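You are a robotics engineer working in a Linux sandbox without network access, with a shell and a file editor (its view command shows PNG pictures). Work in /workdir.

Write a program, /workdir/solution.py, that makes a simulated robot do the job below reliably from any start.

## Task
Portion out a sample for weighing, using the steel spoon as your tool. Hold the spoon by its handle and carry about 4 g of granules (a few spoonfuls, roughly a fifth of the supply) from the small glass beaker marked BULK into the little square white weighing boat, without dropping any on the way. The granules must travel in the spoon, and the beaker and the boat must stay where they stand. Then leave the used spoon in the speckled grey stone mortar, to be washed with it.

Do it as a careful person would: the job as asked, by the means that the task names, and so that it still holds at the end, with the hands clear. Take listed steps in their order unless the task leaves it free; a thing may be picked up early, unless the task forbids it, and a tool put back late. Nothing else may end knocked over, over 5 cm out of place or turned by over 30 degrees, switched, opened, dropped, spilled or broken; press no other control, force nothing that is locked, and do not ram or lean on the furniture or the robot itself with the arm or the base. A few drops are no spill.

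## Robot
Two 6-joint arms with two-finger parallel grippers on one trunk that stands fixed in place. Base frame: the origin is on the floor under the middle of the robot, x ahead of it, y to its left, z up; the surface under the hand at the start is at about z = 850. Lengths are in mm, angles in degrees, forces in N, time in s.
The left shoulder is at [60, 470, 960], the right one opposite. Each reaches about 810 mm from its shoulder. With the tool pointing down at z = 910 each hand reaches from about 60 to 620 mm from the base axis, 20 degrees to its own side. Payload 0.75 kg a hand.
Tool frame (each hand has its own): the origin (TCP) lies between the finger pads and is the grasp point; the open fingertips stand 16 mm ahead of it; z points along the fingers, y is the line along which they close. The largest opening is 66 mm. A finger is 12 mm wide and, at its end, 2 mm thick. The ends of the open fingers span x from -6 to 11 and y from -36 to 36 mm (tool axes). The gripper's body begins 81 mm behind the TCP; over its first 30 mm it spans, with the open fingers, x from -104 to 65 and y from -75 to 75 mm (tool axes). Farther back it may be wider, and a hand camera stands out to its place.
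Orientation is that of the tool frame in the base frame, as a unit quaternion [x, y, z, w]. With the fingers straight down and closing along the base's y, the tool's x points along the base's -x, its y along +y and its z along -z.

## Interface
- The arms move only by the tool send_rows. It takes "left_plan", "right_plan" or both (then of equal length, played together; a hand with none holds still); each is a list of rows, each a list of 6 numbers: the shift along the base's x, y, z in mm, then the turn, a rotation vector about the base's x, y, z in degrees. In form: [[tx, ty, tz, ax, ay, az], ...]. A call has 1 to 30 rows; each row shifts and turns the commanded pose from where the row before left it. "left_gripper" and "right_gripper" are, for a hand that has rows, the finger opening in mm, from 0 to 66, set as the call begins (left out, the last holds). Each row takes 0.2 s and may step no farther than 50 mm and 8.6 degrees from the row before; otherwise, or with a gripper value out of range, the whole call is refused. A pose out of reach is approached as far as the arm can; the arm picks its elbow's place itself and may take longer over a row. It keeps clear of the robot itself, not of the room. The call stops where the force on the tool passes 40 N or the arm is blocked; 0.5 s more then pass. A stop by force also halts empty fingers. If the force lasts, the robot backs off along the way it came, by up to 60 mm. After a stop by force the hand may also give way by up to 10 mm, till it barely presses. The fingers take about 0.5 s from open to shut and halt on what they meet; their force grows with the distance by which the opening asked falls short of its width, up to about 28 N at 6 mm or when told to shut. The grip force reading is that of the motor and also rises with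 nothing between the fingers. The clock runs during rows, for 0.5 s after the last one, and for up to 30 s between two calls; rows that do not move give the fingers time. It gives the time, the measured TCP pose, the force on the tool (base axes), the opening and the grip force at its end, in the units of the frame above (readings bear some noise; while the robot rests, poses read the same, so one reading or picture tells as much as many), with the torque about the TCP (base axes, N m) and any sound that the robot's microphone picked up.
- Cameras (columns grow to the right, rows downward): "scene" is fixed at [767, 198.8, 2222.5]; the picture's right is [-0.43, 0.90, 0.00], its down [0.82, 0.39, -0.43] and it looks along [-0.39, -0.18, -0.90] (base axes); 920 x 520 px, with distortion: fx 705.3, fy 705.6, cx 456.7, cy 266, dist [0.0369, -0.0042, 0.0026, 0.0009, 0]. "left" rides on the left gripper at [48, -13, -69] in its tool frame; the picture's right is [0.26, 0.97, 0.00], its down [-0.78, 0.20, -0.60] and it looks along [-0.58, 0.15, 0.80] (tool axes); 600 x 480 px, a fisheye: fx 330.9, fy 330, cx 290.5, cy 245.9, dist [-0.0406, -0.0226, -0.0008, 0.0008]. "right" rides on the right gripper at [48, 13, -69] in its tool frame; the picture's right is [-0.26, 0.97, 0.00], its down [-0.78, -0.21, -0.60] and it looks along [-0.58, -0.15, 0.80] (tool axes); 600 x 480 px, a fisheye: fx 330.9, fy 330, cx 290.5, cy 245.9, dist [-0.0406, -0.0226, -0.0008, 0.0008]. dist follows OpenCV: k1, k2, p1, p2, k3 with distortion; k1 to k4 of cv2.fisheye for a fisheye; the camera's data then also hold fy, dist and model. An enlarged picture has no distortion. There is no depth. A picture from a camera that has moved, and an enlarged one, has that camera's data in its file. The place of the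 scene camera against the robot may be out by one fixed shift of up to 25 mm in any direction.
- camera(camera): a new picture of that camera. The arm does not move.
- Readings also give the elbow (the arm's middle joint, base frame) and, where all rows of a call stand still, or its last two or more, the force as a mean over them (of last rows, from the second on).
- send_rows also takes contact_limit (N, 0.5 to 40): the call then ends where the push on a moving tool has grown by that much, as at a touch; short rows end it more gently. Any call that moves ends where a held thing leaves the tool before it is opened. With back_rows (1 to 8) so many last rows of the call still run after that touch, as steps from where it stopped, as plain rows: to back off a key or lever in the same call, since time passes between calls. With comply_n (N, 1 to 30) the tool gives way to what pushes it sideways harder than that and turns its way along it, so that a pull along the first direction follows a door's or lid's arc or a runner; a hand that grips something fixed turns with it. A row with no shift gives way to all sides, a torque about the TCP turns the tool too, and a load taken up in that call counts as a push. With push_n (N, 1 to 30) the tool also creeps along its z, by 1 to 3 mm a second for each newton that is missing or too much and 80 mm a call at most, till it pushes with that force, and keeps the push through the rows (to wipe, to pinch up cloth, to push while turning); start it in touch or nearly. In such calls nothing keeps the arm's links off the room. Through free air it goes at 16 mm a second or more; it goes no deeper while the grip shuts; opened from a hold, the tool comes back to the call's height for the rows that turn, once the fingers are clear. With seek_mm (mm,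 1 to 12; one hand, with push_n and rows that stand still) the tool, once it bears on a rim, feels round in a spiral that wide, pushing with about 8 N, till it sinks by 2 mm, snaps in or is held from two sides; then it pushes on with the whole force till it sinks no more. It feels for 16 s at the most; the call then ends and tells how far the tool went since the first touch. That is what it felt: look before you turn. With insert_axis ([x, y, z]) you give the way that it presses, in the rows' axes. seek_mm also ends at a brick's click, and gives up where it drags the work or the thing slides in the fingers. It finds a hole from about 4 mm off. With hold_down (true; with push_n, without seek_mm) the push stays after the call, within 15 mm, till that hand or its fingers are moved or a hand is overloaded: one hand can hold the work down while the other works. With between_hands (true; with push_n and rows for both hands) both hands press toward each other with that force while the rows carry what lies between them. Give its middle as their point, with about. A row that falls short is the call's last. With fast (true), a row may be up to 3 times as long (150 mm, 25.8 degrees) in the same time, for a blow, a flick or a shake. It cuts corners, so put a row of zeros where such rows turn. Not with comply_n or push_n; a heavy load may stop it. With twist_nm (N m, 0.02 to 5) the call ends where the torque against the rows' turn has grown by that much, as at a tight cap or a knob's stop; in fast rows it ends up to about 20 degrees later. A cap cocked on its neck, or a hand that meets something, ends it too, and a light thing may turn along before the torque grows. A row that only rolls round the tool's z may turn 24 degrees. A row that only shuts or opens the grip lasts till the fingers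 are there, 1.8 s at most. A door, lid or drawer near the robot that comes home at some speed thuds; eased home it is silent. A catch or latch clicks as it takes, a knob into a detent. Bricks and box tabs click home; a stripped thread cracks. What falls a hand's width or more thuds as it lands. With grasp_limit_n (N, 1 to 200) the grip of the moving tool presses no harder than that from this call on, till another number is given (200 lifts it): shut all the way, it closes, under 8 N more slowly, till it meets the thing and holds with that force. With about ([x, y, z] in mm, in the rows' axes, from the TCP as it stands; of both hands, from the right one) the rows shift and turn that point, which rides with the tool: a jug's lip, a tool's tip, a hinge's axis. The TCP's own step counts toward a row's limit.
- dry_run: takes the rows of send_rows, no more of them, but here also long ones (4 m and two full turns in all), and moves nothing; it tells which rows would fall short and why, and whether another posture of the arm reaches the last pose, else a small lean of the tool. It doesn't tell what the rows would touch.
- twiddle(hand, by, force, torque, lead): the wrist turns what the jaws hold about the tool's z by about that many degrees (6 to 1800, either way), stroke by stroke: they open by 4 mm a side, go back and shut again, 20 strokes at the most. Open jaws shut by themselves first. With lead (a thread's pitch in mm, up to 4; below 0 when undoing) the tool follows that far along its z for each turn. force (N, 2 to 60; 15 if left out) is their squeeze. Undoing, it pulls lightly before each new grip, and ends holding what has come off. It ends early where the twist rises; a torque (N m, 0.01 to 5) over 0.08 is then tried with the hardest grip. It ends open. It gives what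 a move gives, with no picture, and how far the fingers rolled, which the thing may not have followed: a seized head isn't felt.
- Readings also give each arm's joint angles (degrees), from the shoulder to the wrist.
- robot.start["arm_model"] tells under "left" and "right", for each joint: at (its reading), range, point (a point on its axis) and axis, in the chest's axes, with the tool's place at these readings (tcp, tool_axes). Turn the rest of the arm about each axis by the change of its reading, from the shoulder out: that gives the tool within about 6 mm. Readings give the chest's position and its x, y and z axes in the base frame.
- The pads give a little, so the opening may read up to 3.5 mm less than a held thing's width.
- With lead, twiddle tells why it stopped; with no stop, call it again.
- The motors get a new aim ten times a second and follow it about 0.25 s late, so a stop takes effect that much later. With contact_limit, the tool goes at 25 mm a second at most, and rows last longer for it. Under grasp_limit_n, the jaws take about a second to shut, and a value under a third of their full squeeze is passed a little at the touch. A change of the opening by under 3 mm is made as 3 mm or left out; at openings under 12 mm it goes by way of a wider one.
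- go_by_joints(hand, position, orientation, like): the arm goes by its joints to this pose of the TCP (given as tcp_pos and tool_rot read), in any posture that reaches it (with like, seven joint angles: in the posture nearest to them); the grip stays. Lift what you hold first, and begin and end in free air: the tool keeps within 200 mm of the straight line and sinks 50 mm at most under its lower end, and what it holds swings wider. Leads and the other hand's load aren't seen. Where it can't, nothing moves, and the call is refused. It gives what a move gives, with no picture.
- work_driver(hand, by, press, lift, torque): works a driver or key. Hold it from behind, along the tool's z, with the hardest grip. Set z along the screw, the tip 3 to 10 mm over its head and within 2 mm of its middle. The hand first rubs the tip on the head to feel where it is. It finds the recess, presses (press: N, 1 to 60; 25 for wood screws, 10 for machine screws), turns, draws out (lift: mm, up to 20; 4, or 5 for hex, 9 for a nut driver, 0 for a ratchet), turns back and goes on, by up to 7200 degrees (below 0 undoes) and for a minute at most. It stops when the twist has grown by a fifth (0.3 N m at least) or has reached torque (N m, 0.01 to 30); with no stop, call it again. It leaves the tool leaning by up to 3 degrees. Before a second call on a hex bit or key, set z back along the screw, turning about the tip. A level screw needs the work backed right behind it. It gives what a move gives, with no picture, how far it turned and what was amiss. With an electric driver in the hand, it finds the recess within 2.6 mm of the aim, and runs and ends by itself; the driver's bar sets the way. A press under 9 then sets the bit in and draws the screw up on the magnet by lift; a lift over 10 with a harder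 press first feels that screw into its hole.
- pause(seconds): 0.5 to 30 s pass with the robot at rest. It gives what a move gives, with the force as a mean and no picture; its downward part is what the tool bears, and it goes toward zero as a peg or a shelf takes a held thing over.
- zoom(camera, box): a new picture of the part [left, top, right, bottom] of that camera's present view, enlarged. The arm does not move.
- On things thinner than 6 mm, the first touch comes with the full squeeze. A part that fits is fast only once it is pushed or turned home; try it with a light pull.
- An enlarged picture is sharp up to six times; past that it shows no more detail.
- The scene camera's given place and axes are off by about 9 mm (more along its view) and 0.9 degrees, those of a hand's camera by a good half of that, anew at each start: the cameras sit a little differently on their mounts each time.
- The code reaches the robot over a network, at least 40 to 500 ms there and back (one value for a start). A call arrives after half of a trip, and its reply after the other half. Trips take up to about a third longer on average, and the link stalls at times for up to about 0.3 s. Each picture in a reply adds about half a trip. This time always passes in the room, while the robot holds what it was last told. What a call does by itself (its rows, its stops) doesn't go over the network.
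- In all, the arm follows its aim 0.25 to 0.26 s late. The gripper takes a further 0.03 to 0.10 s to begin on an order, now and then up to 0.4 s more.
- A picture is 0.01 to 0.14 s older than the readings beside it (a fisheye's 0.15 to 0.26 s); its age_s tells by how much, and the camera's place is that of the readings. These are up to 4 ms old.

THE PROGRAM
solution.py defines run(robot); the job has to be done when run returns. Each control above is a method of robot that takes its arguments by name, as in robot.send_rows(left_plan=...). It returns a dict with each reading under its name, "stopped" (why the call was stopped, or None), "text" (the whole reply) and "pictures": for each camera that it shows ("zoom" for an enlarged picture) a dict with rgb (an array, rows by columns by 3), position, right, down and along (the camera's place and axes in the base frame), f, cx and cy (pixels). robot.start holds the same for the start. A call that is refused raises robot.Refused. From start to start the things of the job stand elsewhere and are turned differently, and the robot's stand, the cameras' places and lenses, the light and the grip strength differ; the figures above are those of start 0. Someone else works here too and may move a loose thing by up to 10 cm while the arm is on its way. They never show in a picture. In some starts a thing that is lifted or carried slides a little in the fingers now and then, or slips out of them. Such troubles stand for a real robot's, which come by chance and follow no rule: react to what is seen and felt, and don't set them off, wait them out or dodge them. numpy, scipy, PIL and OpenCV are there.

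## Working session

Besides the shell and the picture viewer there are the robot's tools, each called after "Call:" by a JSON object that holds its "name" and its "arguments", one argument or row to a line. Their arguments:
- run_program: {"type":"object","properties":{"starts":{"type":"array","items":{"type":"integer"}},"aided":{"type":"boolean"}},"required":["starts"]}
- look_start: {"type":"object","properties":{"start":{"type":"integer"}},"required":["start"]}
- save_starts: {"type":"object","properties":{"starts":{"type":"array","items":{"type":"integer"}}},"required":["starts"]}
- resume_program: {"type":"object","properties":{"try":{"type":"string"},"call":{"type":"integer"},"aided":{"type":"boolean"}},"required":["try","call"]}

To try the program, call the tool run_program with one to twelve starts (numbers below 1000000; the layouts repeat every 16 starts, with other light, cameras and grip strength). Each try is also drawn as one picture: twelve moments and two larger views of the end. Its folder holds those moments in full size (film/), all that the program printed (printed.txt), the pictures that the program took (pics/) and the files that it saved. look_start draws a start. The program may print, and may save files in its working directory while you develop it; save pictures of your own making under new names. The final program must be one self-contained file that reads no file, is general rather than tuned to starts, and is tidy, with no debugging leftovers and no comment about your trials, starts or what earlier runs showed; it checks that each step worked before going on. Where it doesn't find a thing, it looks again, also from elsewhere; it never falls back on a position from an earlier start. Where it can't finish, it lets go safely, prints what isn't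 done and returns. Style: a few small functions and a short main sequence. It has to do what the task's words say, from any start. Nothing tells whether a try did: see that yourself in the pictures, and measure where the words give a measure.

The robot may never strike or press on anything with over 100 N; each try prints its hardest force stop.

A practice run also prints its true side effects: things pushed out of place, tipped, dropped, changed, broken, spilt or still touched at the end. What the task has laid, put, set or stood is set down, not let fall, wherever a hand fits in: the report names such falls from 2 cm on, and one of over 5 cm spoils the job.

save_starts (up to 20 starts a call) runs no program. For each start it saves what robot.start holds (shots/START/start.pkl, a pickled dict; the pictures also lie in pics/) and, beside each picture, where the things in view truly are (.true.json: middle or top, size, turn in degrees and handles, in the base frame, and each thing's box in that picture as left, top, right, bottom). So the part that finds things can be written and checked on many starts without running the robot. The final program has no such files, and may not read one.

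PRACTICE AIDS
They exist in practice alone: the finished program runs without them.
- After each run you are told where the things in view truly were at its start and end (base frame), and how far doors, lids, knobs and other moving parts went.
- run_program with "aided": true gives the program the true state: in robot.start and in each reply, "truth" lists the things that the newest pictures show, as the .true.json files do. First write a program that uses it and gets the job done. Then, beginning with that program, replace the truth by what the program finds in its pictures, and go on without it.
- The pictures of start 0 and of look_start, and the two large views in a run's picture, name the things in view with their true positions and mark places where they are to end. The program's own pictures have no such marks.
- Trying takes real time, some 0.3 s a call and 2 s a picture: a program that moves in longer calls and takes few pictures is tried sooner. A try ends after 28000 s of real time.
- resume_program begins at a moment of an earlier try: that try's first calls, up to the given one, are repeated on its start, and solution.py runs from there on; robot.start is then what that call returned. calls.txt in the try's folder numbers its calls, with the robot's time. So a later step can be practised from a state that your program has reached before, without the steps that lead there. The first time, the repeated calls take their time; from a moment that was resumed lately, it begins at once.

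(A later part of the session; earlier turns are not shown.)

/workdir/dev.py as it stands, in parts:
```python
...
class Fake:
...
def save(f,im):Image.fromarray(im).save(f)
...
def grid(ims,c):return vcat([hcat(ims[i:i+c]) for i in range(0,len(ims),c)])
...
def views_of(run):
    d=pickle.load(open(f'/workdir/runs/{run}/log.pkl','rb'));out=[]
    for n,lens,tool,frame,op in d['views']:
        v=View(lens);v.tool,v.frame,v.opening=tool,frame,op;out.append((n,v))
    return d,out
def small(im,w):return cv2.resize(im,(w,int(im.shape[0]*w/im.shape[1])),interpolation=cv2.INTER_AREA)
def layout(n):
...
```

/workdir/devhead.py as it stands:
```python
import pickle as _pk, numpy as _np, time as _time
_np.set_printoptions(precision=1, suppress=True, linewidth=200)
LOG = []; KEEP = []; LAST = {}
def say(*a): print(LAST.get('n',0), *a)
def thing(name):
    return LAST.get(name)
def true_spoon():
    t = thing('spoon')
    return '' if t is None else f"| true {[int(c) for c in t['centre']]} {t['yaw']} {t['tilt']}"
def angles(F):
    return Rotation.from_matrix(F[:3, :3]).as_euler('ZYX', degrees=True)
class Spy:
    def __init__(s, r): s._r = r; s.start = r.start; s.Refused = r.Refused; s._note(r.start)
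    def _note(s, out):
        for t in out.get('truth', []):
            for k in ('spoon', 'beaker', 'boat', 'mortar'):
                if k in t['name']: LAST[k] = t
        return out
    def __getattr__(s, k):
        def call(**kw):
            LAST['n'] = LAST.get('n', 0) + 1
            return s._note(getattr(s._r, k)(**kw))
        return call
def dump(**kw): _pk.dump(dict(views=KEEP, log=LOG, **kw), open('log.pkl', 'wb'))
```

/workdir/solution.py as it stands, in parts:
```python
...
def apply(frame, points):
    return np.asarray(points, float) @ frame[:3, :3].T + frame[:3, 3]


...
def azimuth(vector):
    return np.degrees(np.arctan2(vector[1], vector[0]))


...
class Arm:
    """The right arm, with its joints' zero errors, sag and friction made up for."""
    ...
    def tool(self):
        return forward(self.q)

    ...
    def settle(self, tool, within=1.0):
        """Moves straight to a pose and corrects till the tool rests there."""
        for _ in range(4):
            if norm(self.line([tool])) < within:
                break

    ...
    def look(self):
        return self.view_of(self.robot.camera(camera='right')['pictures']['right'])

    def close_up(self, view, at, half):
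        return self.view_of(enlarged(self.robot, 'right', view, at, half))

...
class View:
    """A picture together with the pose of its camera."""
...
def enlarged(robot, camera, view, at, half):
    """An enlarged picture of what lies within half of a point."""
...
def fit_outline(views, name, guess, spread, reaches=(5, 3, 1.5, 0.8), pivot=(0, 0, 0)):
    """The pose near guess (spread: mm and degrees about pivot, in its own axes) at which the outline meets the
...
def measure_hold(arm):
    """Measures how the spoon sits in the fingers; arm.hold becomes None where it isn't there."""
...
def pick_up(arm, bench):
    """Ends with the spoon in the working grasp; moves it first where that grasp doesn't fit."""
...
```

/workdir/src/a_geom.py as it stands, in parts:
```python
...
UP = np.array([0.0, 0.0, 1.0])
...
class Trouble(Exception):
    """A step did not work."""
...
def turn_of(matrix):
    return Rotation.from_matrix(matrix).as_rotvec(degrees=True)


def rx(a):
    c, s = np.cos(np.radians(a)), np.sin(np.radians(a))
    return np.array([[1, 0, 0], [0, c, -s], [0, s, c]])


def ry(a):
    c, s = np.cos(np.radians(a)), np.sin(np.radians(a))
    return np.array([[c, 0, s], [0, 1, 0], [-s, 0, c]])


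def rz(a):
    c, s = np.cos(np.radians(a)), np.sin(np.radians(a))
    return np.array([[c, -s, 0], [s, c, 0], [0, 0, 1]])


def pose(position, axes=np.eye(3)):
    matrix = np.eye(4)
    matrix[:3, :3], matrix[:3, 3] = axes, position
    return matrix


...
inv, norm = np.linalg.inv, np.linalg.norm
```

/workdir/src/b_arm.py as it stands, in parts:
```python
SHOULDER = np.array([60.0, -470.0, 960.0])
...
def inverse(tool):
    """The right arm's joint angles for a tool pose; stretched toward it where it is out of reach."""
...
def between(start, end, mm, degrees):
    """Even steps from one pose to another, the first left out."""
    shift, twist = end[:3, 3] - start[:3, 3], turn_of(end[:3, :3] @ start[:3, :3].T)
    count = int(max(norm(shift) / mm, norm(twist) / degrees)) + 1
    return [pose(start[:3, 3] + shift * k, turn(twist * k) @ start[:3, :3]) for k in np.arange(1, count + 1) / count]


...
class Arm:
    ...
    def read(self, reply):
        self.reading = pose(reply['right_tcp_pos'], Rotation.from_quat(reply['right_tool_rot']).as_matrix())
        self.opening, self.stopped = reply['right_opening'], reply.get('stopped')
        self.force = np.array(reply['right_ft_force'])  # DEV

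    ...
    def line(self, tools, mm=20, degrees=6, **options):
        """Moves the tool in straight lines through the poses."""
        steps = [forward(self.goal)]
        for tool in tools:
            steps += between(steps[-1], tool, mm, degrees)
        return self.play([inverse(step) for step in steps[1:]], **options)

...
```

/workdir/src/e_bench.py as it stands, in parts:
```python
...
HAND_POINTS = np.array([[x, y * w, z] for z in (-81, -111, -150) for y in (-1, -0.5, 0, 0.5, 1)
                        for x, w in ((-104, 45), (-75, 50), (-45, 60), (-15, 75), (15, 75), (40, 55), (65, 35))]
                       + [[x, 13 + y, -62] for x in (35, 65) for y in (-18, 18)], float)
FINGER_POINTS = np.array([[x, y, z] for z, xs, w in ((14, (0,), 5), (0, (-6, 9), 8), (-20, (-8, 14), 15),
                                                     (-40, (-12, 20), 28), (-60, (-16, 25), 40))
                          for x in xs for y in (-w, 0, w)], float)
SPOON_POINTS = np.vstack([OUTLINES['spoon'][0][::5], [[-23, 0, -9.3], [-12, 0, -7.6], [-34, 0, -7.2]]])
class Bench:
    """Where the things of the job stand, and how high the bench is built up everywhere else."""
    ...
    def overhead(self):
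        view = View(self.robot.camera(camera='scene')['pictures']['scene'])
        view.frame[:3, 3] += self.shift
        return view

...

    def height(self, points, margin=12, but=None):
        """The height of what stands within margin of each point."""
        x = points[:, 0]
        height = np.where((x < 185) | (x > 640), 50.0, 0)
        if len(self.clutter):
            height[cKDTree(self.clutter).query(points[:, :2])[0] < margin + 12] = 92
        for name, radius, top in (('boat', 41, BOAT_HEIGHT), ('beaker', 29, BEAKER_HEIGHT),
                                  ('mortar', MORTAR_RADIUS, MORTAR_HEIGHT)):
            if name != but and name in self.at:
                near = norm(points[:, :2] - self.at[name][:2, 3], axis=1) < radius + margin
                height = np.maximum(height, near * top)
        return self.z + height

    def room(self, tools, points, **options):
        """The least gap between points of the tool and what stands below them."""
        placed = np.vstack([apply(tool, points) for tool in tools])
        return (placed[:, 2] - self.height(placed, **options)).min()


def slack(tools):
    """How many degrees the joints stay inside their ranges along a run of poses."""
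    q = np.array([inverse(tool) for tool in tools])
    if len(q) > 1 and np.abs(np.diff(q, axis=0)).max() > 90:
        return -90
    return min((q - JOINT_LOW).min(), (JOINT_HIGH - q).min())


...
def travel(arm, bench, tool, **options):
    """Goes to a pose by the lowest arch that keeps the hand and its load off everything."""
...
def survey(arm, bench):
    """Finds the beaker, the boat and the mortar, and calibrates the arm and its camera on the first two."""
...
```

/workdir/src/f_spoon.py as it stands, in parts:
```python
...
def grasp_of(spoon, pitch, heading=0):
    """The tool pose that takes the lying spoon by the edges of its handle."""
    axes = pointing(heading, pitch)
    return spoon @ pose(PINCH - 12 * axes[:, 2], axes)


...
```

```bash
cd /workdir; cat > src/g_portion.py <<'EOF'


BOWL, CARRY = np.array([-22.0, 0, 0]), 98.0
# The tip's way through the beaker: ahead of its axis, above the bench, and the spoon's pitch.
PLUNGE = [(2, 95, 70), (2, 30, 70)]
DIG = [(2, 12, 71), (9, 9, 67), (15, 10, 62), (18.5, 13, 59), (18.5, 20, 54.5), (18.5, 28, 49.5)]
LIFT = [(18.5, 36, 43.5), (18.5, 44, 36), (18.5, 52, 30.5), (18.5, 60, 24), (18.5, 68, 17), (18.5, 77, 6),
        (20, 86, -3), (22, CARRY, 0)]
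# The pouring lip's way over the boat: above the bench, the spoon's pitch and its roll.
POUR = [(CARRY, 0, 0), (45, 8, 0), (27, 18, 0), (22, 24, 25), (19, 34, 55), (19, 42, 85)]


def spoon_at(place, point, heading, pitch=0, roll=0):
    """The spoon's pose with one of its points at a place."""
    axes = rz(heading) @ ry(pitch) @ rx(roll)
    return pose(place - axes @ point, axes)


def scoop_way(bench, heading, steps):
    foot = np.r_[bench.at['beaker'][:2, 3], bench.z]
    return [spoon_at(foot + rz(heading) @ [ahead, 0, height], np.zeros(3), heading, pitch) for ahead, height, pitch in steps]


def pour_way(bench, heading, side):
    foot = np.r_[bench.at['boat'][:2, 3], bench.z]
    lip = np.array([-10, -10.0 * side, 0])
    return [spoon_at(foot + UP * height, BOWL + (lip - BOWL) * min(pitch / 24, 1), heading, pitch, roll * side)
            for height, pitch, roll in POUR]


def carry_way(start, end):
    """Level poses of the spoon, with its bowl on a straight line."""
    return [step @ pose(-BOWL) for step in between(start @ pose(BOWL), end @ pose(BOWL), 20, 8)]


def tools_for(arm, spoons):
    return [spoon @ inv(arm.hold) for spoon in spoons]


def merit(arm, bench, spoons):
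    """Positive where the arm can take the spoon through these poses; the more room, the higher."""
    tools = tools_for(arm, spoons)
    joints = slack(tools)
    if joints < 0:
        return joints
    return min(joints, bench.room(tools, HAND_POINTS) - 8, bench.room(tools, FINGER_POINTS, but='beaker'), 20) + joints / 20


def plan_round(arm, bench):
    """The headings for scooping and pouring, and the side to pour over, that suit the arm best."""
    scoops = {heading: scoop_way(bench, heading, PLUNGE + DIG + LIFT) for heading in range(0, 360, 10)}
    pours = {(heading, side): pour_way(bench, heading, side) for heading in range(0, 360, 10) for side in (1, -1)}
    scoops, pours = ([(merit(arm, bench, way), key, way) for key, way in ways.items()] for ways in (scoops, pours))
    pairs = [(min(a[0], b[0]) + (a[0] + b[0]) / 10 - norm(turn_of(a[2][-1][:3, :3].T @ b[2][0][:3, :3])) / 30, a, b)
             for a in scoops if a[0] > 0 for b in pours if b[0] > 0]
    for _, scoop, pour in sorted(pairs, key=lambda pair: -pair[0]):
        if merit(arm, bench, carry_way(scoop[2][-1], pour[2][0])) > 3:
            say('plan', scoop[:2], pour[:2], merit(arm, bench, carry_way(scoop[2][-1], pour[2][0])))  # DEV
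            return scoop[1], pour[1]
    say([a[:2] for a in scoops if a[0]>-10],[a[:2] for a in pours if a[0]>-10])  # DEV
    raise Trouble('found no way from the beaker to the boat')
EOF
cat > t.py <<'EOF'
exec(open('dev.py').read())
class A:hold=inv(grasp_of(np.eye(4),54))
for n in range(16):
    b,S=layout(n);t=time.time();print(n,[round(norm(b.at[k][:2,3]-SHOULDER[:2])) for k in ('beaker','boat','mortar')],end=' ')
    try:plan_round(A,b)
    except Trouble as e:print(e)
print(time.time()-t)
EOF
python3 t.py | sed 's/np.float64//g; s/\(\.[0-9]\)[0-9]*/\1/g'
```

```text
0 [449, 536, 720] 0 plan ((18.4), 320) ((14.1), (330, 1)) 21.0
1 [531, 545, 744] 0 plan ((15.3), 140) ((15.4), (150, -1)) 18.0
2 [364, 571, 745] 0 [((16.7), 0), ((12.2), 10), ((8.3), 20), ((5.2), 30), ((2.8), 40), ((-4.3), 50), ((-3.7), 70), ((3.0), 80), ((5.4), 90), ((8.6), 100), ((12.5), 110), ((17.1), 120), ((21.0), 130), ((21.3), 140), ((21.5), 150), ((21.4), 160), ((21.1), 170), ((17.8), 180), ((11.9), 190), ((6.5), 200), ((1.6), 210), ((-2.1), 220), ((-4.6), 230), ((-5.5), 240), ((-4.5), 250), ((-1.9), 260), ((1.9), 270), ((6.8), 280), ((12.3), 290), ((18.2), 300), ((21.1), 310), ((21.4), 320), ((21.5), 330), ((21.2), 340), ((21.0), 350)] [((-9.8), (30, 1)), ((-7.1), (40, 1)), ((-7.1), (70, -1)), ((-9.7), (80, -1))]
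found no way from the beaker to the boat
3 [449, 604, 807] 0 [((8.0), 0), ((2.0), 10), ((-3.1), 20), ((-7.6), 30), ((-6.4), 90), ((-1.7), 100), ((3.7), 110), ((9.8), 120), ((16.2), 130), ((21.0), 140), ((21.4), 150), ((21.0), 160), ((11.9), 170), ((-0.0), 180), ((3.8), 300), ((14.8), 310), ((21.1), 320), ((21.3), 330), ((21.0), 340), ((14.4), 350)] [((-9.8), (20, 1)), ((-4.9), (30, 1)), ((-2.5), (40, 1)), ((-2.4), (70, -1)), ((-4.7), (80, -1)), ((-9.3), (90, -1))]
found no way from the beaker to the boat
4 [487, 653, 776] 0 plan ((20.4), 130) ((5.0), (70, -1)) 20.7
5 [455, 418, 728] 0 plan ((21.0), 310) ((16.0), (310, 1)) 21.3
6 [495, 500, 674] 0 plan ((21.0), 130) ((20.9), (150, -1)) 20.9
7 [471, 461, 627] 0 plan ((21.1), 140) ((5.8), (160, -1)) 21.1
8 [552, 584, 782] 0 [] [((-7.4), (40, 1)), ((-5.1), (50, 1)), ((-5.7), (80, -1)), ((-8.5), (90, -1))]
found no way from the beaker to the boat
9 [553, 484, 734] 0 [] [((-8.4), (10, -1)), ((-7.8), (20, -1)), ((-8.1), (30, -1)), ((-8.5), (40, -1)), ((-8.6), (50, -1)), ((-9.1), (60, -1)), ((-8.6), (70, 1)), ((-8.6), (80, 1)), ((-8.3), (90, 1)), ((-7.9), (100, 1)), ((-7.9), (110, 1)), ((-9.9), (120, 1)), ((16.3), (150, -1)), ((19.3), (160, -1)), ((7.5), (170, -1)), ((1.0), (320, 1)), ((1.3), (330, 1)), ((1.9), (340, 1))]
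found no way from the beaker to the boat
10 [457, 553, 792] 0 [((4.6), 0), ((-1.3), 10), ((-6.6), 20), ((-7.0), 90), ((-1.7), 100), ((4.2), 110), ((10.7), 120), ((17.4), 130), ((21.1), 140), ((21.2), 150), ((17.2), 160), ((6.2), 170), ((5.3), 300), ((16.6), 310), ((21.2), 320), ((21.1), 330), ((17.9), 340), ((11.1), 350)] [((-9.9), (40, 1)), ((-9.3), (60, -1)), ((-4.2), (320, 1))]
found no way from the beaker to the boat
11 [368, 461, 736] 0 plan ((21.5), 300) ((6.9), (300, 1)) 6.9
12 [348, 537, 662] 0 plan ((21.4), 140) ((14.9), (140, -1)) 20.0
13 [401, 548, 748] 0 plan ((21.1), 140) ((10.2), (140, -1)) 21.0
14 [430, 532, 636] 0 plan ((21.0), 140) ((14.2), (140, -1)) 21.1
15 [459, 658, 717] 0 plan ((21.0), 130) ((5.1), (70, -1)) 21.4
0.0
```

```bash
cd /workdir; cat > t.py <<'EOF'
exec(open('dev.py').read())
class A:hold=inv(grasp_of(np.eye(4),54))
m=Fake(0).start['arm_model']['right'];print([(j['range']) for j in m['joints']] if 'joints' in m else m)
b,S=layout(2)
for h,s in ((40,1),(10,1),(350,1),(100,-1),(120,-1),(140,-1)):
    T=tools_for(A,pour_way(b,h,s));print(h,s,round(slack(T)),round(b.room(T,HAND_POINTS)));print(np.array([inverse(t) for t in T]).round().astype(int).tolist())
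b,S=layout(9)
for h in (120,140,160,180,200):
    T=tools_for(A,scoop_way(b,h,PLUNGE+DIG+LIFT));print(h,round(slack(T)),round(b.room(T,HAND_POINTS)));print(np.array([inverse(t) for t in T[:1]+T[1::4]]).round().astype(int).tolist())
EOF
python3 t.py
```

```text
{'at': [37.23, -6.43, 0.0, 84.41, -0.13, 102.53, 37.14], 'range': [[-175.0, 175.0], [-104.0, 70.0], [0.0, 0.0], [2.0, 178.0], [-175.0, 175.0], [-105.0, 126.0], [-175.0, 175.0]], 'point': [[60.0, -470.0, -48.1], [60.0, -470.0, 0.0], [60.0, -470.0, 0.0], [80.4, -454.5, 304.8], [236.1, -336.2, 346.4], [314.0, -277.0, 367.3], [313.4, -277.7, 262.5]], 'axis': [[0.0, 0.0, 1.0], [-0.605, 0.7962, 0.0], [0.0, 0.0, 0.0], [-0.605, 0.7962, 0.0], [0.7788, 0.5917, 0.2083], [-0.6046, 0.7965, -0.0021], [-0.0057, -0.007, -1.0]], 'slides': [False, False, False, False, False, False, False], 'tcp': [312.9, -278.4, 167.5], 'tool_axes': [[-1.0, -0.0002, 0.0049], [-0.0002, 1.0, -0.007], [-0.0049, -0.007, -1.0]]}
40 1 -7 13
[[63, 11, 104, -24, 33, -141], [62, 17, 102, -17, 37, -147], [61, 21, 92, -8, 50, -155], [51, 20, 93, 22, 50, -168], [42, 23, 95, 52, 56, -173], [37, 24, 103, 81, 56, -175]]
10 1 -90 0
[[73, 23, 86, -38, 59, -101], [71, 27, 85, -29, 57, -106], [68, 30, 77, -17, 64, -116], [61, 22, 92, 3, 42, -118], [53, 17, 105, 50, 25, -143], [52, 16, 118, 126, 25, 165]]
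350 1 -90 20
[[75, 36, 64, -37, 79, -88], [73, 39, 65, -29, 75, -90], [69, 40, 60, -18, 77, -97], [66, 27, 83, -12, 47, -85], [62, 18, 103, -2, 14, -74], [64, 17, 115, -152, 18, 101]]
100 -1 -90 18
[[37, 23, 86, 38, 59, 101], [40, 27, 85, 29, 57, 106], [43, 30, 78, 17, 64, 116], [49, 21, 92, -3, 42, 118], [57, 17, 105, -50, 26, 144], [58, 16, 118, -126, 25, -165]]
120 -1 -90 48
[[35, 36, 64, 37, 79, 88], [38, 38, 65, 29, 75, 90], [41, 40, 60, 18, 77, 97], [44, 27, 83, 11, 47, 86], [49, 18, 103, 1, 14, 74], [47, 17, 116, 152, 18, -102]]
140 -1 -11 59
[[36, 64, 11, 37, 110, 87], [38, 58, 28, 28, 99, 81], [41, 57, 27, 18, 98, 83], [42, 35, 69, 19, 59, 61], [42, 24, 94, 43, 28, 16], [38, 24, 104, 99, 34, -64]]
120 -11 65
[[55, 56, 11, -37, 123, 97], [55, 62, 11, -35, 118, 101], [52, 52, 32, -22, 104, 107], [41, 40, 48, 0, 91, 101], [28, 38, 59, 30, 84, 84]]
140 -11 58
[[55, 55, 11, -37, 113, 80], [55, 45, 42, -34, 95, 93], [52, 44, 45, -23, 91, 92], [41, 48, 35, 0, 98, 81], [29, 64, 11, 31, 113, 79]]
160 -11 35
[[55, 37, 45, -33, 89, 73], [55, 36, 58, -34, 78, 80], [52, 39, 55, -22, 79, 74], [41, 60, 11, 0, 109, 61], [32, 65, 11, 27, 120, 62]]
180 -11 35
[[54, 29, 58, -28, 73, 58], [54, 30, 69, -31, 63, 64], [51, 35, 62, -19, 69, 55], [43, 60, 11, 0, 108, 43], [36, 66, 11, 21, 126, 45]]
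200 -15 35
[[51, 24, 66, -19, 61, 36], [51, 26, 76, -22, 50, 41], [49, 33, 66, -13, 61, 33], [44, 61, 11, 0, 108, 24], [40, 66, 11, 13, 130, 26]]
```

```bash
cd /workdir; cat > src/g_portion.py <<'EOF'


BOWL, BOWL_HALF, CARRY = np.array([-22.0, 0, 0]), np.array([22, 14.4]), 98.0
# The tip's way through the beaker: ahead of its axis, above the bench, and the spoon's pitch.
PLUNGE = [(2, 95, 70), (2, 30, 70)]
DIG = [(2, 12, 70), (9, 9, 67), (15, 10, 62), (18.5, 13, 59), (18.5, 20, 54.5), (18.5, 28, 49.5)]
LIFT = [(18.5, 36, 43.5), (18.5, 44, 36), (18.5, 52, 30.5), (18.5, 60, 24), (18.5, 68, 17), (18.5, 77, 6),
        (20, 86, -3), (22, CARRY, 0)]
# Pitches and rolls at which the bowl is empty.
TIPPED = [(45, 85), (45, -85), (60, 70), (60, -70), (72, 45), (72, -45)]


def scoop_way(bench, heading, drift, steps=PLUNGE + DIG + LIFT):
    """The spoon's poses while scooping; its heading drifts as it comes level."""
    foot = pose(np.r_[bench.at['beaker'][:2, 3], bench.z])
    return [foot @ pose(UP * height, rz(heading + drift * (1 - pitch / 70))) @ pose([ahead, 0, 0], ry(pitch))
            for ahead, height, pitch in steps]


def pour_way(bench, heading, drift, pitch, roll):
    """The spoon's poses from level above the boat to tipped, with the bowl's low lip over the boat's middle."""
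    way = []
    for height, dip, part in ((CARRY, 0, 0), (42, 7, 0), (19, 16, 0), (14, 16, 0.3), (12, 16, 0.65), (12, 16, 1)):
        axes = rz(heading + drift * part) @ ry(dip + (pitch - dip) * part) @ rx(roll * part)
        down = -axes[2, :2] * BOWL_HALF
        lip = BOWL + 1.2 * np.r_[down * BOWL_HALF, 0] / np.hypot(norm(down), 6)
        way.append(pose(np.r_[bench.at['boat'][:2, 3], bench.z + height] - axes @ lip, axes))
    return way


def carry_way(start, end):
    """Level poses of the spoon, with its bowl on a straight line."""
    return [step @ pose(-BOWL) for step in between(start @ pose(BOWL), end @ pose(BOWL), 20, 8)]


def tools_for(arm, spoons):
    grasp = inv(arm.hold)
    return [spoon @ grasp for spoon in spoons]


def merit(arm, bench, spoons):
    """Positive where the arm can take the spoon through these poses; the more room, the higher."""
    tools = tools_for(arm, spoons)
    joints = slack(tools)
    if joints < 0:
        return joints
    return min(joints, bench.room(tools, HAND_POINTS) - 8, bench.room(tools, FINGER_POINTS, but='beaker'), 15) + joints / 20


def plan_round(arm, bench):
    """The ways of scooping and of pouring that suit the arm best."""
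    def usable(way_of, choices):
        ways = [(choice, way_of(bench, *choice)) for choice in choices]
        rated = [(merit(arm, bench, way), choice, way) for choice, way in ways]
        return [(rating - abs(choice[1]) / 15, choice, way) for rating, choice, way in rated if rating > 0]

    scoops = usable(scoop_way, product(range(0, 360, 10), (0, -30, 30, -60, 60)))
    pours = usable(pour_way, [(*a, *b) for a, b in product(product(range(0, 360, 10), (0, -30, 30)), TIPPED)])
    pairs = [(min(a[0], b[0]) + (a[0] + b[0]) / 10 - 2 * norm(a[2][-1][:3, 0] - b[2][0][:3, 0]), a, b)
             for a, b in product(scoops, pours)]
    for _, scoop, pour in sorted(pairs, key=lambda pair: -pair[0]):
        if merit(arm, bench, carry_way(scoop[2][-1], pour[2][0])) > 3:
            say('plan', scoop[1], pour[1], np.array([scoop[0], pour[0], merit(arm, bench, carry_way(scoop[2][-1], pour[2][0]))]), len(scoops), len(pours))  # DEV
            return scoop[1], pour[1]
    say(len(scoops), len(pours))  # DEV
    raise Trouble('found no way from the beaker to the boat')
EOF
sed -i '1s/^/from itertools import product\n\n/' src/a_geom.py
cat > t.py <<'EOF'
exec(open('dev.py').read())
class A:hold=inv(grasp_of(np.eye(4),54))
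for n in range(16):
    b,S=layout(n);t=time.time();print(n,[round(norm(b.at[k][:2,3]-SHOULDER[:2])) for k in ('beaker','boat','mortar')],end=' ')
    t=_time.time()
    try:plan_round(A,b)
    except Trouble as e:print(e)
print(_time.time()-t)
EOF
python3 t.py
```

```text
0 [449, 536, 720] 0 plan (140, 0) (140, 0, 72, -45) [15.86 16.   15.91] 63 78
1 [531, 545, 744] 0 plan (140, 0) (140, 0, 72, -45) [15.34 16.32 15.93] 22 85
2 [364, 571, 745] 0 plan (350, 0) (350, 0, 72, 45) [16.04 16.39 16.5 ] 126 70
3 [449, 604, 807] 0 plan (340, 0) (350, 0, 72, 45) [16.   15.97 16.08] 73 58
4 [487, 653, 776] 0 plan (320, 0) (10, 0, 60, 70) [16.05 16.03 16.33] 51 29
5 [455, 418, 728] 0 plan (310, 0) (310, 0, 45, 85) [16.01 16.27 16.33] 70 182
6 [495, 500, 674] 0 plan (130, 0) (130, 0, 72, -45) [16.08 16.79 16.44] 43 112
7 [471, 461, 627] 0 plan (130, 0) (120, 0, 72, -45) [16.11 16.9  16.77] 62 63
8 [552, 584, 782] 0 plan (150, -30) (120, 0, 72, -45) [13.77 14.51 16.4 ] 11 61
9 [553, 484, 734] 0 plan (300, 30) (330, 0, 72, 45) [12.06 16.12 16.2 ] 11 124
10 [457, 553, 792] 0 plan (330, 0) (330, 0, 72, 45) [16.19 16.06 16.09] 67 81
11 [368, 461, 736] 0 plan (130, 0) (130, 0, 72, -45) [16.6  16.81 16.66] 123 138
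12 [348, 537, 662] 0 plan (130, 0) (130, 0, 72, -45) [16.62 16.36 16.42] 106 87
13 [401, 548, 748] 0 plan (130, 0) (130, 0, 72, -45) [16.51 16.42 16.49] 101 82
14 [430, 532, 636] 0 plan (140, 0) (140, 0, 72, -45) [16.02 16.11 16.13] 83 87
15 [459, 658, 717] 0 plan (130, 0) (100, 0, 60, -70) [16.05 15.78 16.07] 65 25
0.5965831279754639
```

```bash
cd /workdir; python3 - <<'EOF'
s=open('/workdir/src/e_bench.py').read()
s=s.replace("margin=12, but=None","margin=12, but=()").replace("if name != but and name in self.at","if name not in but and name in self.at")
open('/workdir/src/e_bench.py','w').write(s)
s=open('/workdir/src/g_portion.py').read()
s=s.replace('''    return min(joints, bench.room(tools, HAND_POINTS) - 8, bench.room(tools, FINGER_POINTS, but='beaker'), 15) + joints / 20
''','''    rooms = (bench.room(tools, HAND_POINTS) - 8, bench.room(tools, FINGER_POINTS, but=['beaker']),
             bench.room(spoons, SPOON_POINTS, but=['beaker', 'boat']) * 4)
    return min(joints, 15, *rooms) + joints / 20
''')
s+='''

def look_beside(arm, bench, name, heading):
    """Holds the spoon level beside a thing and measures where that stands. Returns an enlarged picture of it."""
    foot = pose(np.r_[bench.at[name][:2, 3], bench.z + CARRY + 10])
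    spoons = [foot @ pose([0, 0, 0], rz(heading + swing)) @ pose([40, aside, 0])
              for swing in (0, -20, 20, -40, 40) for aside in (55, -55)]
    spoon = max(spoons, key=lambda spoon: min(merit(arm, bench, [spoon]), 10))
    travel(arm, bench, spoon @ inv(arm.hold), rest=2)
    whole = arm.look()
    view = arm.close_up(whole, bench.at[name][:3, 3], 48)
    frame, share = fit_outline([view], name, bench.at[name], [5, 5, 0.3, 0.2, 0.2, 5])
    say(name, (frame - bench.at[name])[:3, 3], round(share, 2), thing(name) and thing(name)['centre'])  # DEV
    KEEP.append((name, view.lens, view.tool, view.frame, view.opening, frame))  # DEV
    bench.at[name] = pose(frame[:3, 3], rz(azimuth(frame[:3, 0])))
    return view
'''
open('/workdir/src/g_portion.py','w').write(s)
EOF
sed -i 's/for n,lens,tool,frame,op in d\[.views.\]:/for n,lens,tool,frame,op,*more in d["views"]:/; s/v.tool,v.frame,v.opening=tool,frame,op;/v.tool,v.frame,v.opening,v.more=tool,frame,op,more;/' dev.py
cat > exp10.py <<'EOF'
def keep(n,v,*m):KEEP.append((n,v.lens,v.tool,v.frame,v.opening,*m))
def scene_zoom(robot,bench,name,at,half):
    v=View(enlarged(robot,'scene',bench.ov,at,half));v.frame[:3,3]+=bench.shift;v.opening=0;keep(name,v,at)
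def run(robot):
    robot=Spy(robot);arm=Arm(robot);bench=Bench(robot)
    try:
        survey(arm,bench);bench.ov=bench.overhead()
        pick_up(arm,bench)
        for k in range(4):
            sc,po=plan_round(arm,bench)
            look_beside(arm,bench,'beaker',sc[0]+sc[1]);measure_hold(arm)
            W=lambda steps:tools_for(arm,scoop_way(bench,*sc,steps))
            travel(arm,bench,W(PLUNGE)[0]);arm.settle(W(PLUNGE)[0])
            arm.line(W([(2,42,70)]),mm=10,rest=2)
            v=arm.look();v=arm.close_up(v,bench.at['beaker'][:3,3],45)
            F,sh=fit_outline([v],'beaker',bench.at['beaker'],[5,5,.3,.2,.2,5]);say('inside',(F-bench.at['beaker'])[:3,3],round(sh,2));keep('inside',v,F)
            bench.at['beaker'][:3,3]=F[:3,3]
            m=[]
            for t in W(PLUNGE[1:]+DIG+LIFT):
                arm.line([t],mm=4,degrees=3,touching=True);m.append((inv(t@arm.hold)@arm.tool@arm.hold)[:3,3])
            say('tip miss',np.abs(m).max(0),thing('beaker')['centre'])
            measure_hold(arm)
            scene_zoom(robot,bench,'sload',apply(arm.tool@arm.hold,BOWL),32)
            P=pour_way(bench,*po)
            arm.line(tools_for(arm,carry_way(arm.tool@arm.hold,P[0])),mm=10,degrees=3)
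            arm.line(tools_for(arm,P[1:3]),mm=6,degrees=3)
            arm.line(tools_for(arm,P[3:]),mm=4,degrees=4,rest=3)
            arm.line(tools_for(arm,P[-2::-1]))
            look_beside(arm,bench,'boat',po[0]);measure_hold(arm)
            scene_zoom(robot,bench,'sboat',bench.at['boat'][:3,3],60)
    except Trouble as e: print(e)
    dump(at=bench.at,z=bench.z)
EOF
cat devhead.py src/*.py exp10.py > solution.py
```

```text
(no output)
```

Call:
{"name": "run_program", "arguments": {
  "starts": [12],
  "aided": true
}}

```text
start 12: the program ran to its end; ended at 338 s after 202 calls; force stops 0; side effects: scoop is still touched; picture: runs/022_start12/film.png
truly, at the start (base frame, mm): sampling spoon middle [381.0, -347.0, 857.0], turned 167.0 degrees; beaker middle [331.0, -251.0, 886.0], turned -83.0 degrees; weighing boat middle [379.0, -38.0, 858.0], turned -69.0 degrees; mortar middle [410.0, 92.0, 895.0], turned 1.0 degrees; bench towel middle [371.0, 698.0, 851.0], its own corners [[250.0, 849.0, 852.0], [258.0, 551.0, 852.0], [482.0, 552.0, 851.0], [473.0, 849.0, 851.0]], 100% lying open; granulate jar cap middle [548.0, -500.0, 927.0], turned -96.0 degrees; blister pouch middle [578.0, 520.0, 854.0], turned -96.0 degrees; granulate jar middle [548.0, -500.0, 891.0], turned -96.0 degrees; blister pouch middle [578.0, 630.0, 854.0], turned -91.0 degrees
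truly, at the end (base frame, mm): sampling spoon middle [351.0, -95.0, 955.0], turned 120.0 degrees; beaker middle [331.0, -252.0, 886.0], turned -83.0 degrees; weighing boat middle [384.0, -45.0, 858.0], turned -74.0 degrees; mortar middle [410.0, 92.0, 895.0], turned 1.0 degrees; bench towel middle [371.0, 698.0, 851.0], its own corners [[250.0, 849.0, 852.0], [258.0, 551.0, 852.0], [482.0, 552.0, 851.0], [473.0, 849.0, 851.0]], 100% lying open; test sieve middle [667.0, -140.0, 867.0], turned -90.0 degrees; funnel middle [667.0, 30.0, 912.0], turned -90.0 degrees; test sieve middle [667.0, -270.0, 867.0], turned -90.0 degrees; blister pouch middle [578.0, 520.0, 854.0], turned -96.0 degrees; blister pouch middle [578.0, 630.0, 854.0], turned -91.0 degrees; blister pouch middle [578.0, 740.0, 854.0], turned -86.0 degrees; granulate jar cap middle [548.0, -500.0, 927.0], turned -96.0 degrees; test sieve middle [667.0, -400.0, 867.0], turned -90.0 degrees; granulate jar middle [548.0, -500.0, 891.0], turned -96.0 degrees
truly, parts that move: prep bench fourth drawer slides from 0 (shut) to 380 (open) mm: 0 at the start, 0 to 0 on the way, 0 at the end
952.7] [130.2  -0.1   0.7] | true [311, -311, 954] 131.0 2
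55 inside [-0.6  0.1  0. ] 0.95
70 tip miss [1.4 1.1 1.4] [331.0, -251.0, 886.0]
72 held 8 0.64 open 6.0 pinch [-0.5 -1.5 11.6] [-0.6 -0.5  1.7] mid [ 360.4 -291.6  944.4] [130.1  -0.   -0.6] | true [363, -291, 945] 131.0 1
80 boat [ 1.5 -1.  -0.8] 0.97 [380.0, -39.0, 858.0]
82 held 1 0.86 open 6.0 pinch [-0.4 -1.4 11.6] [-0.4 -0.3  2. ] mid [355.6 -98.2 954. ] [130.2   0.1   0.3] | true [358, -97, 955] 130.0 2
83 plan (120, 0) (120, 0, 72, -45) [16.4 16.7 16.8] 151 77
86 beaker [0.5 0.1 0. ] 1.0 [331.0, -251.0, 886.0]
88 held 8 0.79 open 6.0 pinch [-0.4 -1.4 11.5] [-0.3 -0.8  4. ] mid [ 297.5 -307.9  955.5] [120.4  -0.1   1.6] | true [301, -307, 957] 120.0 2
95 inside [-0.5  0.1  0. ] 0.93
110 tip miss [1.5 2.7 2.1] [331.0, -251.0, 886.0]
112 held 8 0.64 open 6.0 pinch [-0.6 -1.5 11.5] [-0.5 -0.5  1.5] mid [ 355.  -295.1  947.1] [120.    0.4  -2.7] | true [358, -294, 948] 120.0 2
120 boat [ 0.9 -1.  -0.2] 0.99 [381.0, -40.0, 858.0]
122 held 8 0.8 open 6.0 pinch [-0.4 -1.5 11.6] [-0.5 -0.2  1.9] mid [347.3 -94.3 955. ] [120.   -0.    0.3] | true [350, -94, 956] 120.0 2
123 plan (120, 0) (120, 0, 72, -45) [16.4 16.7 16.8] 147 87
126 beaker [ 0.4 -0.3  0. ] 1.0 [331.0, -251.0, 886.0]
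128 held 8 0.81 open 6.0 pinch [-0.6 -1.5 11.6] [-0.3 -0.6  3. ] mid [ 297.7 -307.7  955.2] [119.9  -0.2   1. ] | true [301, -307, 957] 120.0 1
135 inside [-0.6  0.  -0.1] 0.95
150 tip miss [1.3 1.7 1.9] [331.0, -251.0, 886.0]
152 held 8 0.61 open 6.0 pinch [-0.4 -1.5 11.6] [-0.5  0.4 -0.3] mid [ 353.  -294.8  944.3] [120.    1.   -3.2] | true [356, -294, 946] 120.0 2
160 boat [ 1.2 -1.5 -0.2] 1.0 [382.0, -41.0, 858.0]
162 held 8 0.8 open 6.0 pinch [-0.6 -1.5 11.6] [-0.5 -0.2  1.5] mid [348.  -94.8 955.5] [120.2  -0.7   1.7] | true [350, -94, 957] 121.0 3
163 plan (120, 0) (120, 0, 72, -45) [16.4 16.7 16.8] 151 87
166 beaker [ 0.9 -0.6  0.1] 1.0 [331.0, -251.0, 886.0]
168 held 8 0.81 open 6.0 pinch [-0.8 -1.4 11.4] [-0.5 -0.2  1.3] mid [ 295.8 -308.7  957.3] [120.1   0.1  -0.3] | true [299, -308, 958] 120.0 2
174 inside [-0.5  0.6 -0.1] 0.93
189 tip miss [2.1 1.8 1.3] [331.0, -252.0, 886.0]
191 held 8 0.58 open 6.0 pinch [-0.6 -1.4 11.3] [-0.3 -0.4  3.7] mid [ 355.5 -296.2  946.5] [120.5  -0.2   1.9] | true [358, -296, 947] 121.0 1
199 boat [ 2.1 -3.5 -0.1] 1.0 [384.0, -45.0, 858.0]
201 held 8 0.81 open 6.0 pinch [-0.6 -1.4 11.3] [-0.5  0.2  2. ] mid [348.9 -95.6 953.9] [119.8   0.3  -2. ] | true [351, -95, 955] 120.0 2
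```

```bash
cd /workdir; cat > t.py <<'EOF'
exec(open('dev.py').read())
d,V=views_of(sys.argv[1])
ims=[]
for key in ('inside','load','sload','boat','sboat'):
    if key=='load':ims+=[small(V[i-1][1].rgb,380) for i,(n,v) in enumerate(V) if n=='sload']
    else:ims+=[small(v.rgb,380) for n,v in V if n==key]
save('v/a.png',grid(ims,4))
EOF
python3 t.py 022_start12
```

```text
(no output)
```

View /workdir/v/a.png

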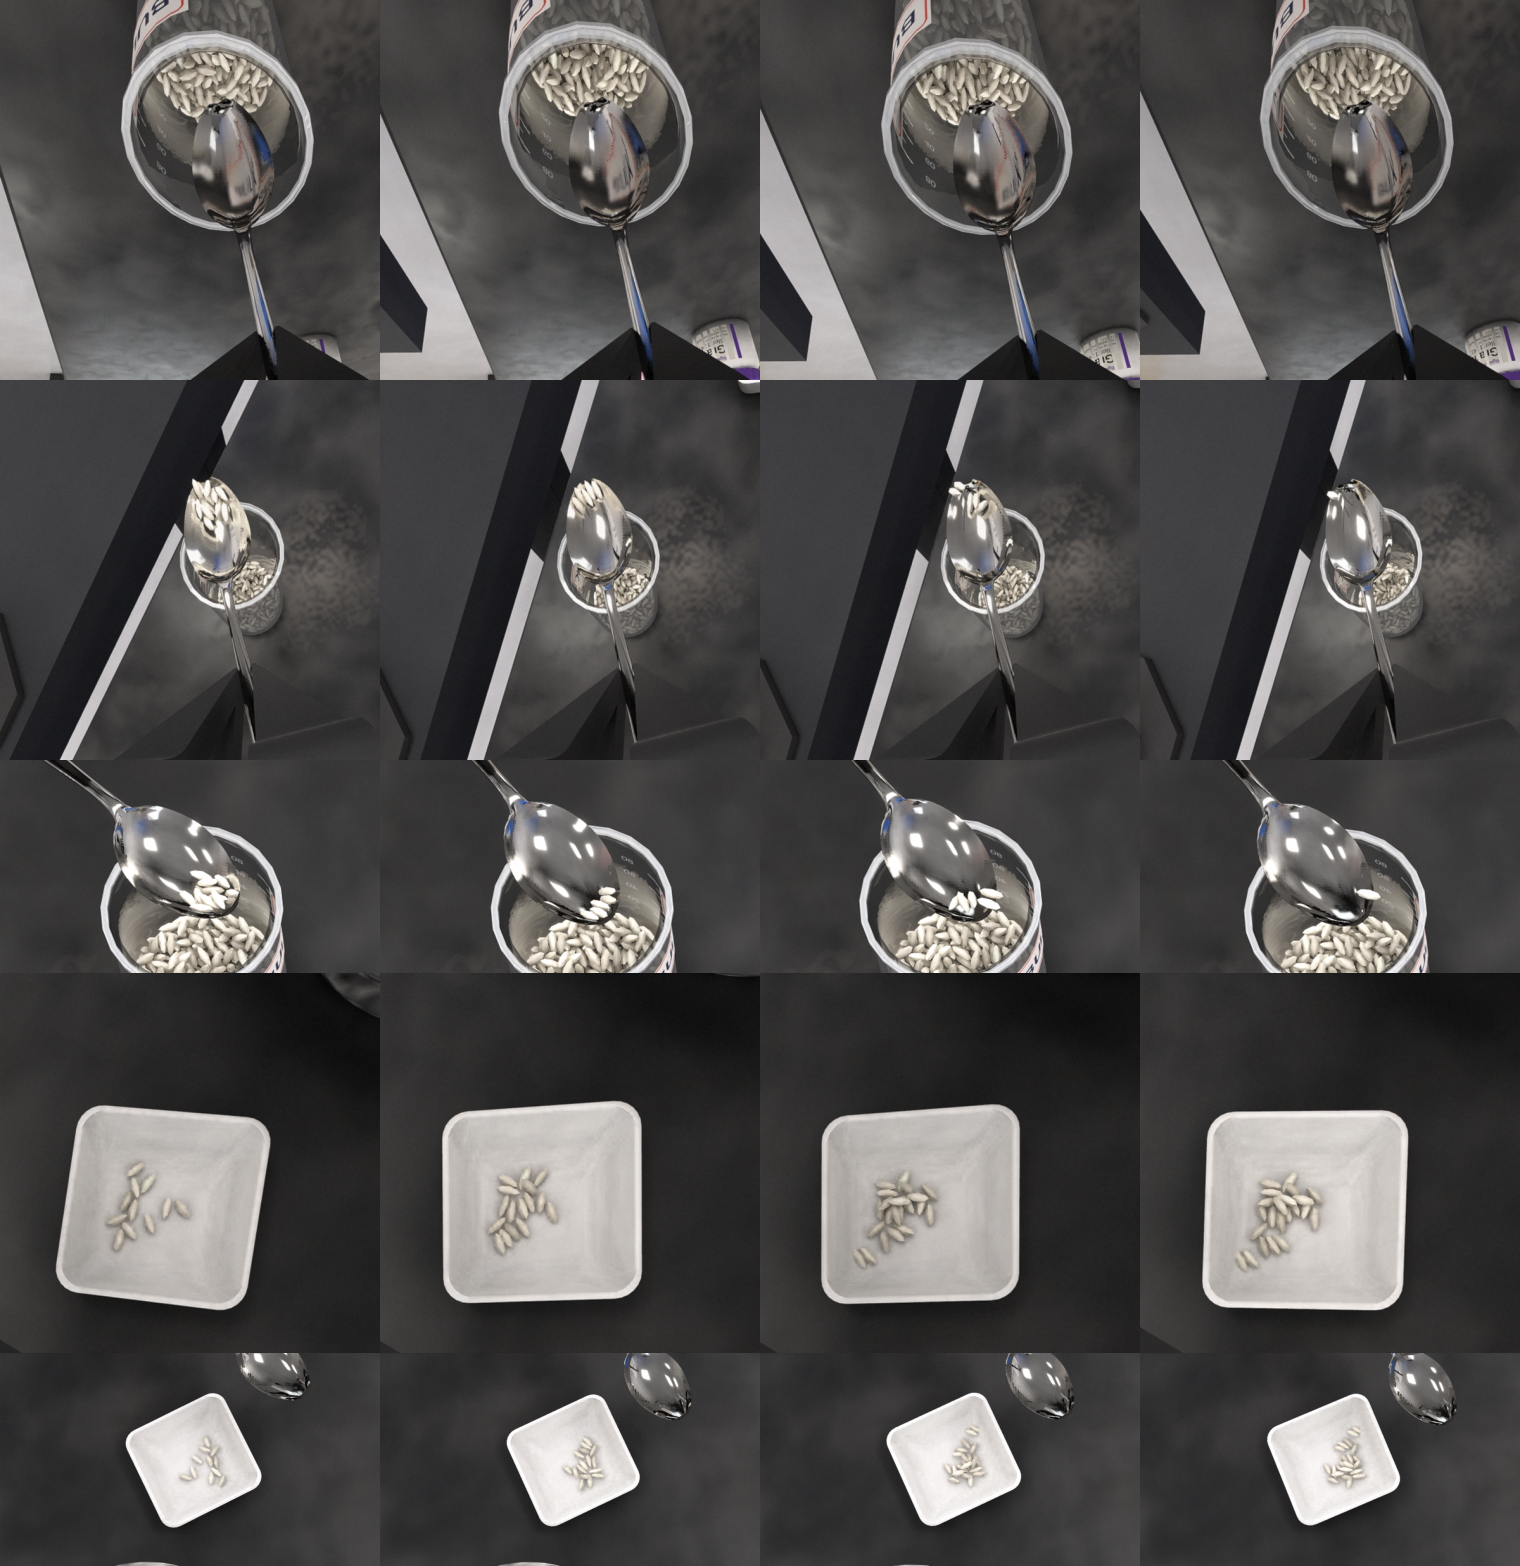

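```bash
cd /workdir; cat > devscoop.py <<'EOF'
SP_S=np.array([-140,-125,-115,-104,-94,-84,-74,-64,-53,-48,-44,-40,-35,-30,-23,-15,-10,-5,-2,0.])
SP_LOW=np.array([1,0,.8,3,4.7,6.5,8.3,10.1,11.4,11,8.5,5,2.5,1,0,1,2.3,4.5,6.5,9])-9.3
def min_pitch(u,height,gap=2.5,rin=25):
    s=np.linspace(-110,0,111);h=np.interp(s,SP_S,SP_LOW)
    for a in np.arange(0,89,.5):
        c,n=np.cos(np.radians(a)),np.sin(np.radians(a))
        U=u+s*c+h*n;Z=height-72.5-s*n+h*c
        if not np.any((U<-rin+gap)&(Z<gap)):return a
    return 89
def keep(n,v,*m):KEEP.append((n,v.lens,v.tool,v.frame,v.opening,*m))
def scene_zoom(robot,bench,name,at,half):
    v=View(enlarged(robot,'scene',bench.ov,at,half));v.frame[:3,3]+=bench.shift;v.opening=0;keep(name,v,at)
EOF
cat > exp11.py <<'EOF'
def run(robot):
    robot=Spy(robot);arm=Arm(robot);bench=Bench(robot)
    try:
        survey(arm,bench);bench.ov=bench.overhead()
        pick_up(arm,bench)
        sc,po=plan_round(arm,bench)
        look_beside(arm,bench,'beaker',sc[0]+sc[1]);measure_hold(arm)
        W=lambda steps:tools_for(arm,scoop_way(bench,*sc,steps))
        travel(arm,bench,W(PLUNGE)[0])
        for u0,low,u1,mm in [(2,9,20.5,4),(2,9,22,4),(2,9,23.5,4),(-4,9,20.5,4),(-4,9,22,4),(-4,9,23.5,4),(-4,6,22,4),(-4,6,20.5,8),(-4,6,22,8),(2,6,22,8),(-4,12,22,4),(8,6,22,4)]:
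            p0=min_pitch(u0,low)
            arm.line(W([(10,85,40),(u0+3,70,p0-10),(u0,42,p0)]),mm=10,rest=2)
            v=arm.look();v=arm.close_up(v,bench.at['beaker'][:3,3],45)
            F,sh=fit_outline([v],'beaker',bench.at['beaker'],[5,5,.3,.2,.2,5]);moved=rz(-sc[0])@(F-bench.at['beaker'])[:3,3]
            bench.at['beaker'][:3,3]=F[:3,3]
            dig=[(u,h,min_pitch(u,h)) for u,h in [(u0,low),((u0+u1)/2,low),(u1-5,low+1),(u1-2,low+4),(u1,20)]]
            lift=[(u1,h,min_pitch(u1,h)) for h in (28,36,44,52,60,68,76,84)]+[(22,92,0)]
            arm.line(W(dig),mm=3,degrees=3,touching=True);m=rz(-sc[0])@((arm.tool-W(dig)[-1])@arm.hold)[:3,3]
            arm.line(W(lift),mm=mm,degrees=mm*.75,rest=2)
            say((u0,low,u1,mm),p0,'moved before',moved,'miss',m,thing('beaker')['centre'])
            v=arm.look();keep('load',arm.close_up(v,apply(v.tool@arm.hold,BOWL),28))
            scene_zoom(robot,bench,'sload',apply(arm.tool@arm.hold,BOWL),32)
        measure_hold(arm)
    except Trouble as e: print(e)
    dump(at=bench.at,z=bench.z)
EOF
cat devhead.py src/*.py devscoop.py exp11.py > solution.py
cat > show.py <<'EOF'
exec(open('dev.py').read())
ims=[]
for run in sys.argv[1].split(','):
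    d,V=views_of(run)
    for key in sys.argv[4:]:ims+=[small(v.rgb,int(sys.argv[3])) for n,v in V if n==key]
save('v/a.png',grid(ims,int(sys.argv[2])))
EOF
```

```text
(no output)
```

Call:
{"name": "run_program", "arguments": {
  "starts": [12],
  "aided": true
}}

```text
start 12: the program ran to its end; ended at 298 s after 147 calls; force stops 0; side effects: scoop is still touched; picture: runs/023_start12/film.png
truly, at the start (base frame, mm): sampling spoon middle [381.0, -347.0, 857.0], turned 167.0 degrees; beaker middle [331.0, -251.0, 886.0], turned -83.0 degrees; weighing boat middle [379.0, -38.0, 858.0], turned -69.0 degrees; mortar middle [410.0, 92.0, 895.0], turned 1.0 degrees; bench towel middle [371.0, 698.0, 851.0], its own corners [[250.0, 849.0, 852.0], [258.0, 551.0, 852.0], [482.0, 552.0, 851.0], [473.0, 849.0, 851.0]], 100% lying open; granulate jar cap middle [548.0, -500.0, 927.0], turned -96.0 degrees; blister pouch middle [578.0, 520.0, 854.0], turned -96.0 degrees; granulate jar middle [548.0, -500.0, 891.0], turned -96.0 degrees; blister pouch middle [578.0, 630.0, 854.0], turned -91.0 degrees
truly, at the end (base frame, mm): sampling spoon middle [357.0, -283.0, 940.0], turned 131.0 degrees; beaker middle [323.0, -246.0, 886.0], turned -83.0 degrees; weighing boat middle [379.0, -38.0, 858.0], turned -69.0 degrees; mortar middle [410.0, 92.0, 895.0], turned 1.0 degrees; granulate jar cap middle [548.0, -500.0, 927.0], turned -96.0 degrees; granulate jar middle [548.0, -500.0, 891.0], turned -96.0 degrees; test sieve middle [667.0, -270.0, 867.0], turned -90.0 degrees; bench towel middle [371.0, 698.0, 851.0], its own corners [[250.0, 849.0, 852.0], [258.0, 551.0, 852.0], [482.0, 552.0, 851.0], [473.0, 849.0, 851.0]],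 100% lying open; test sieve middle [667.0, -400.0, 867.0], turned -90.0 degrees; test sieve middle [667.0, -140.0, 867.0], turned -90.0 degrees; blister pouch middle [578.0, 520.0, 854.0], turned -96.0 degrees; blister pouch middle [578.0, 630.0, 854.0], turned -91.0 degrees; blister pouch middle [578.0, 740.0, 854.0], turned -86.0 degrees
truly, parts that move: prep bench fourth drawer slides from 0 (shut) to 380 (open) mm: 0 at the start, 0 to 0 on the way, 0 at the end
22 calibration 17 [ 0.   0.2 -0.3 -0.4  0.9 -0.5] [ 7.   7.  -4.6] [ 330.1 -252.6  921.7] [377.9 -39.2 865.2] 0.7
29 lying [ 377.8 -348.1  858.5] [167.6   0.   -2.5] 0.91 | true [381, -347, 857] 167.0 0
32 lying [ 377.6 -348.1  858.5] [167.6   0.   -2.6] 0.89 | true [381, -347, 857] 167.0 0
38 touch -1 [ 0.  -0.8  0.3] None [17.8  1.7 12.5]
39 shut (54, 0) 6.0 [-0.2 -2.2  0.1] | true [380, -349, 857] 167.0 1
43 held 1 0.91 open 6.0 pinch [ 0.7 -1.2 12.7] [-0.7 -1.   1.5] mid [ 376.8 -349.7  913.5] [166.6  -0.8  -1.1] | true [381, -348, 915] 167.0 1
43 plan (130, 0) (130, 0, 72, -45) [16.7 16.4 16.5] 151 99
46 beaker [-0.4 -0.2  0. ] 1.0 [331.0, -251.0, 886.0]
48 held 1 0.88 open 6.0 pinch [ 0.5 -1.2 12.3] [-0.6 -1.1  2.5] mid [ 306.9 -312.7  955.5] [130.5   0.    0.8] | true [310, -312, 957] 131.0 2
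54 (2, 9, 20.5, 4) 70.0 moved before [ 0.1  0.6 -0.1] miss [-0.2 -1.9 -0.2] [332.0, -252.0, 886.0]
62 (2, 9, 22, 4) 70.0 moved before [-0.9  0.   0.1] miss [ 1.1 -0.8 -1.9] [331.0, -251.0, 886.0]
70 (2, 9, 23.5, 4) 70.0 moved before [ 1.2 -0.1 -0.1] miss [ 0.8 -0.8 -0.5] [330.0, -250.0, 886.0]
78 (-4, 9, 20.5, 4) 74.5 moved before [1.8 0.1 0.2] miss [-0.  -1.5 -0.2] [330.0, -250.0, 886.0]
86 (-4, 9, 22, 4) 74.5 moved before [-0.1  0.1  0. ] miss [ 0.3 -2.3  0.1] [329.0, -250.0, 886.0]
94 (-4, 9, 23.5, 4) 74.5 moved before [ 0.  -0.  -0.1] miss [-0.2 -2.1 -0.4] [329.0, -249.0, 886.0]
102 (-4, 6, 22, 4) 75.5 moved before [0.8 0.  0.1] miss [ 0.9 -0.9 -0.3] [328.0, -249.0, 886.0]
110 (-4, 6, 20.5, 8) 75.5 moved before [ 0.3  0.7 -0. ] miss [ 1.9 -1.9  0. ] [327.0, -249.0, 886.0]
118 (-4, 6, 22, 8) 75.5 moved before [ 0.6  0.9 -0. ] miss [ 2.1 -0.3 -0.3] [326.0, -249.0, 886.0]
126 (2, 6, 22, 8) 71.5 moved before [1.  0.3 0.1] miss [ 1.6 -2.9 -0.7] [324.0, -247.0, 886.0]
134 (-4, 12, 22, 4) 73.0 moved before [2.4 0.3 0. ] miss [ 1.3 -3.1  1.9] [324.0, -246.0, 886.0]
142 (8, 6, 22, 4) 67.0 moved before [ 1.  -0.4 -0.1] miss [ 1.4 -2.7 -0.4] [323.0, -246.0, 886.0]
147 held 8 0.57 open 6.0 pinch [ 0.9 -1.3 12.5] [-0.3 -1.1  1.9] mid [ 353.8 -284.4  939.1] [130.9  -0.   -1. ] | true [357, -283, 940] 131.0 2
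```

```bash
cd /workdir; python3 show.py 023_start12 6 260 load sload
```

```text
(no output)
```

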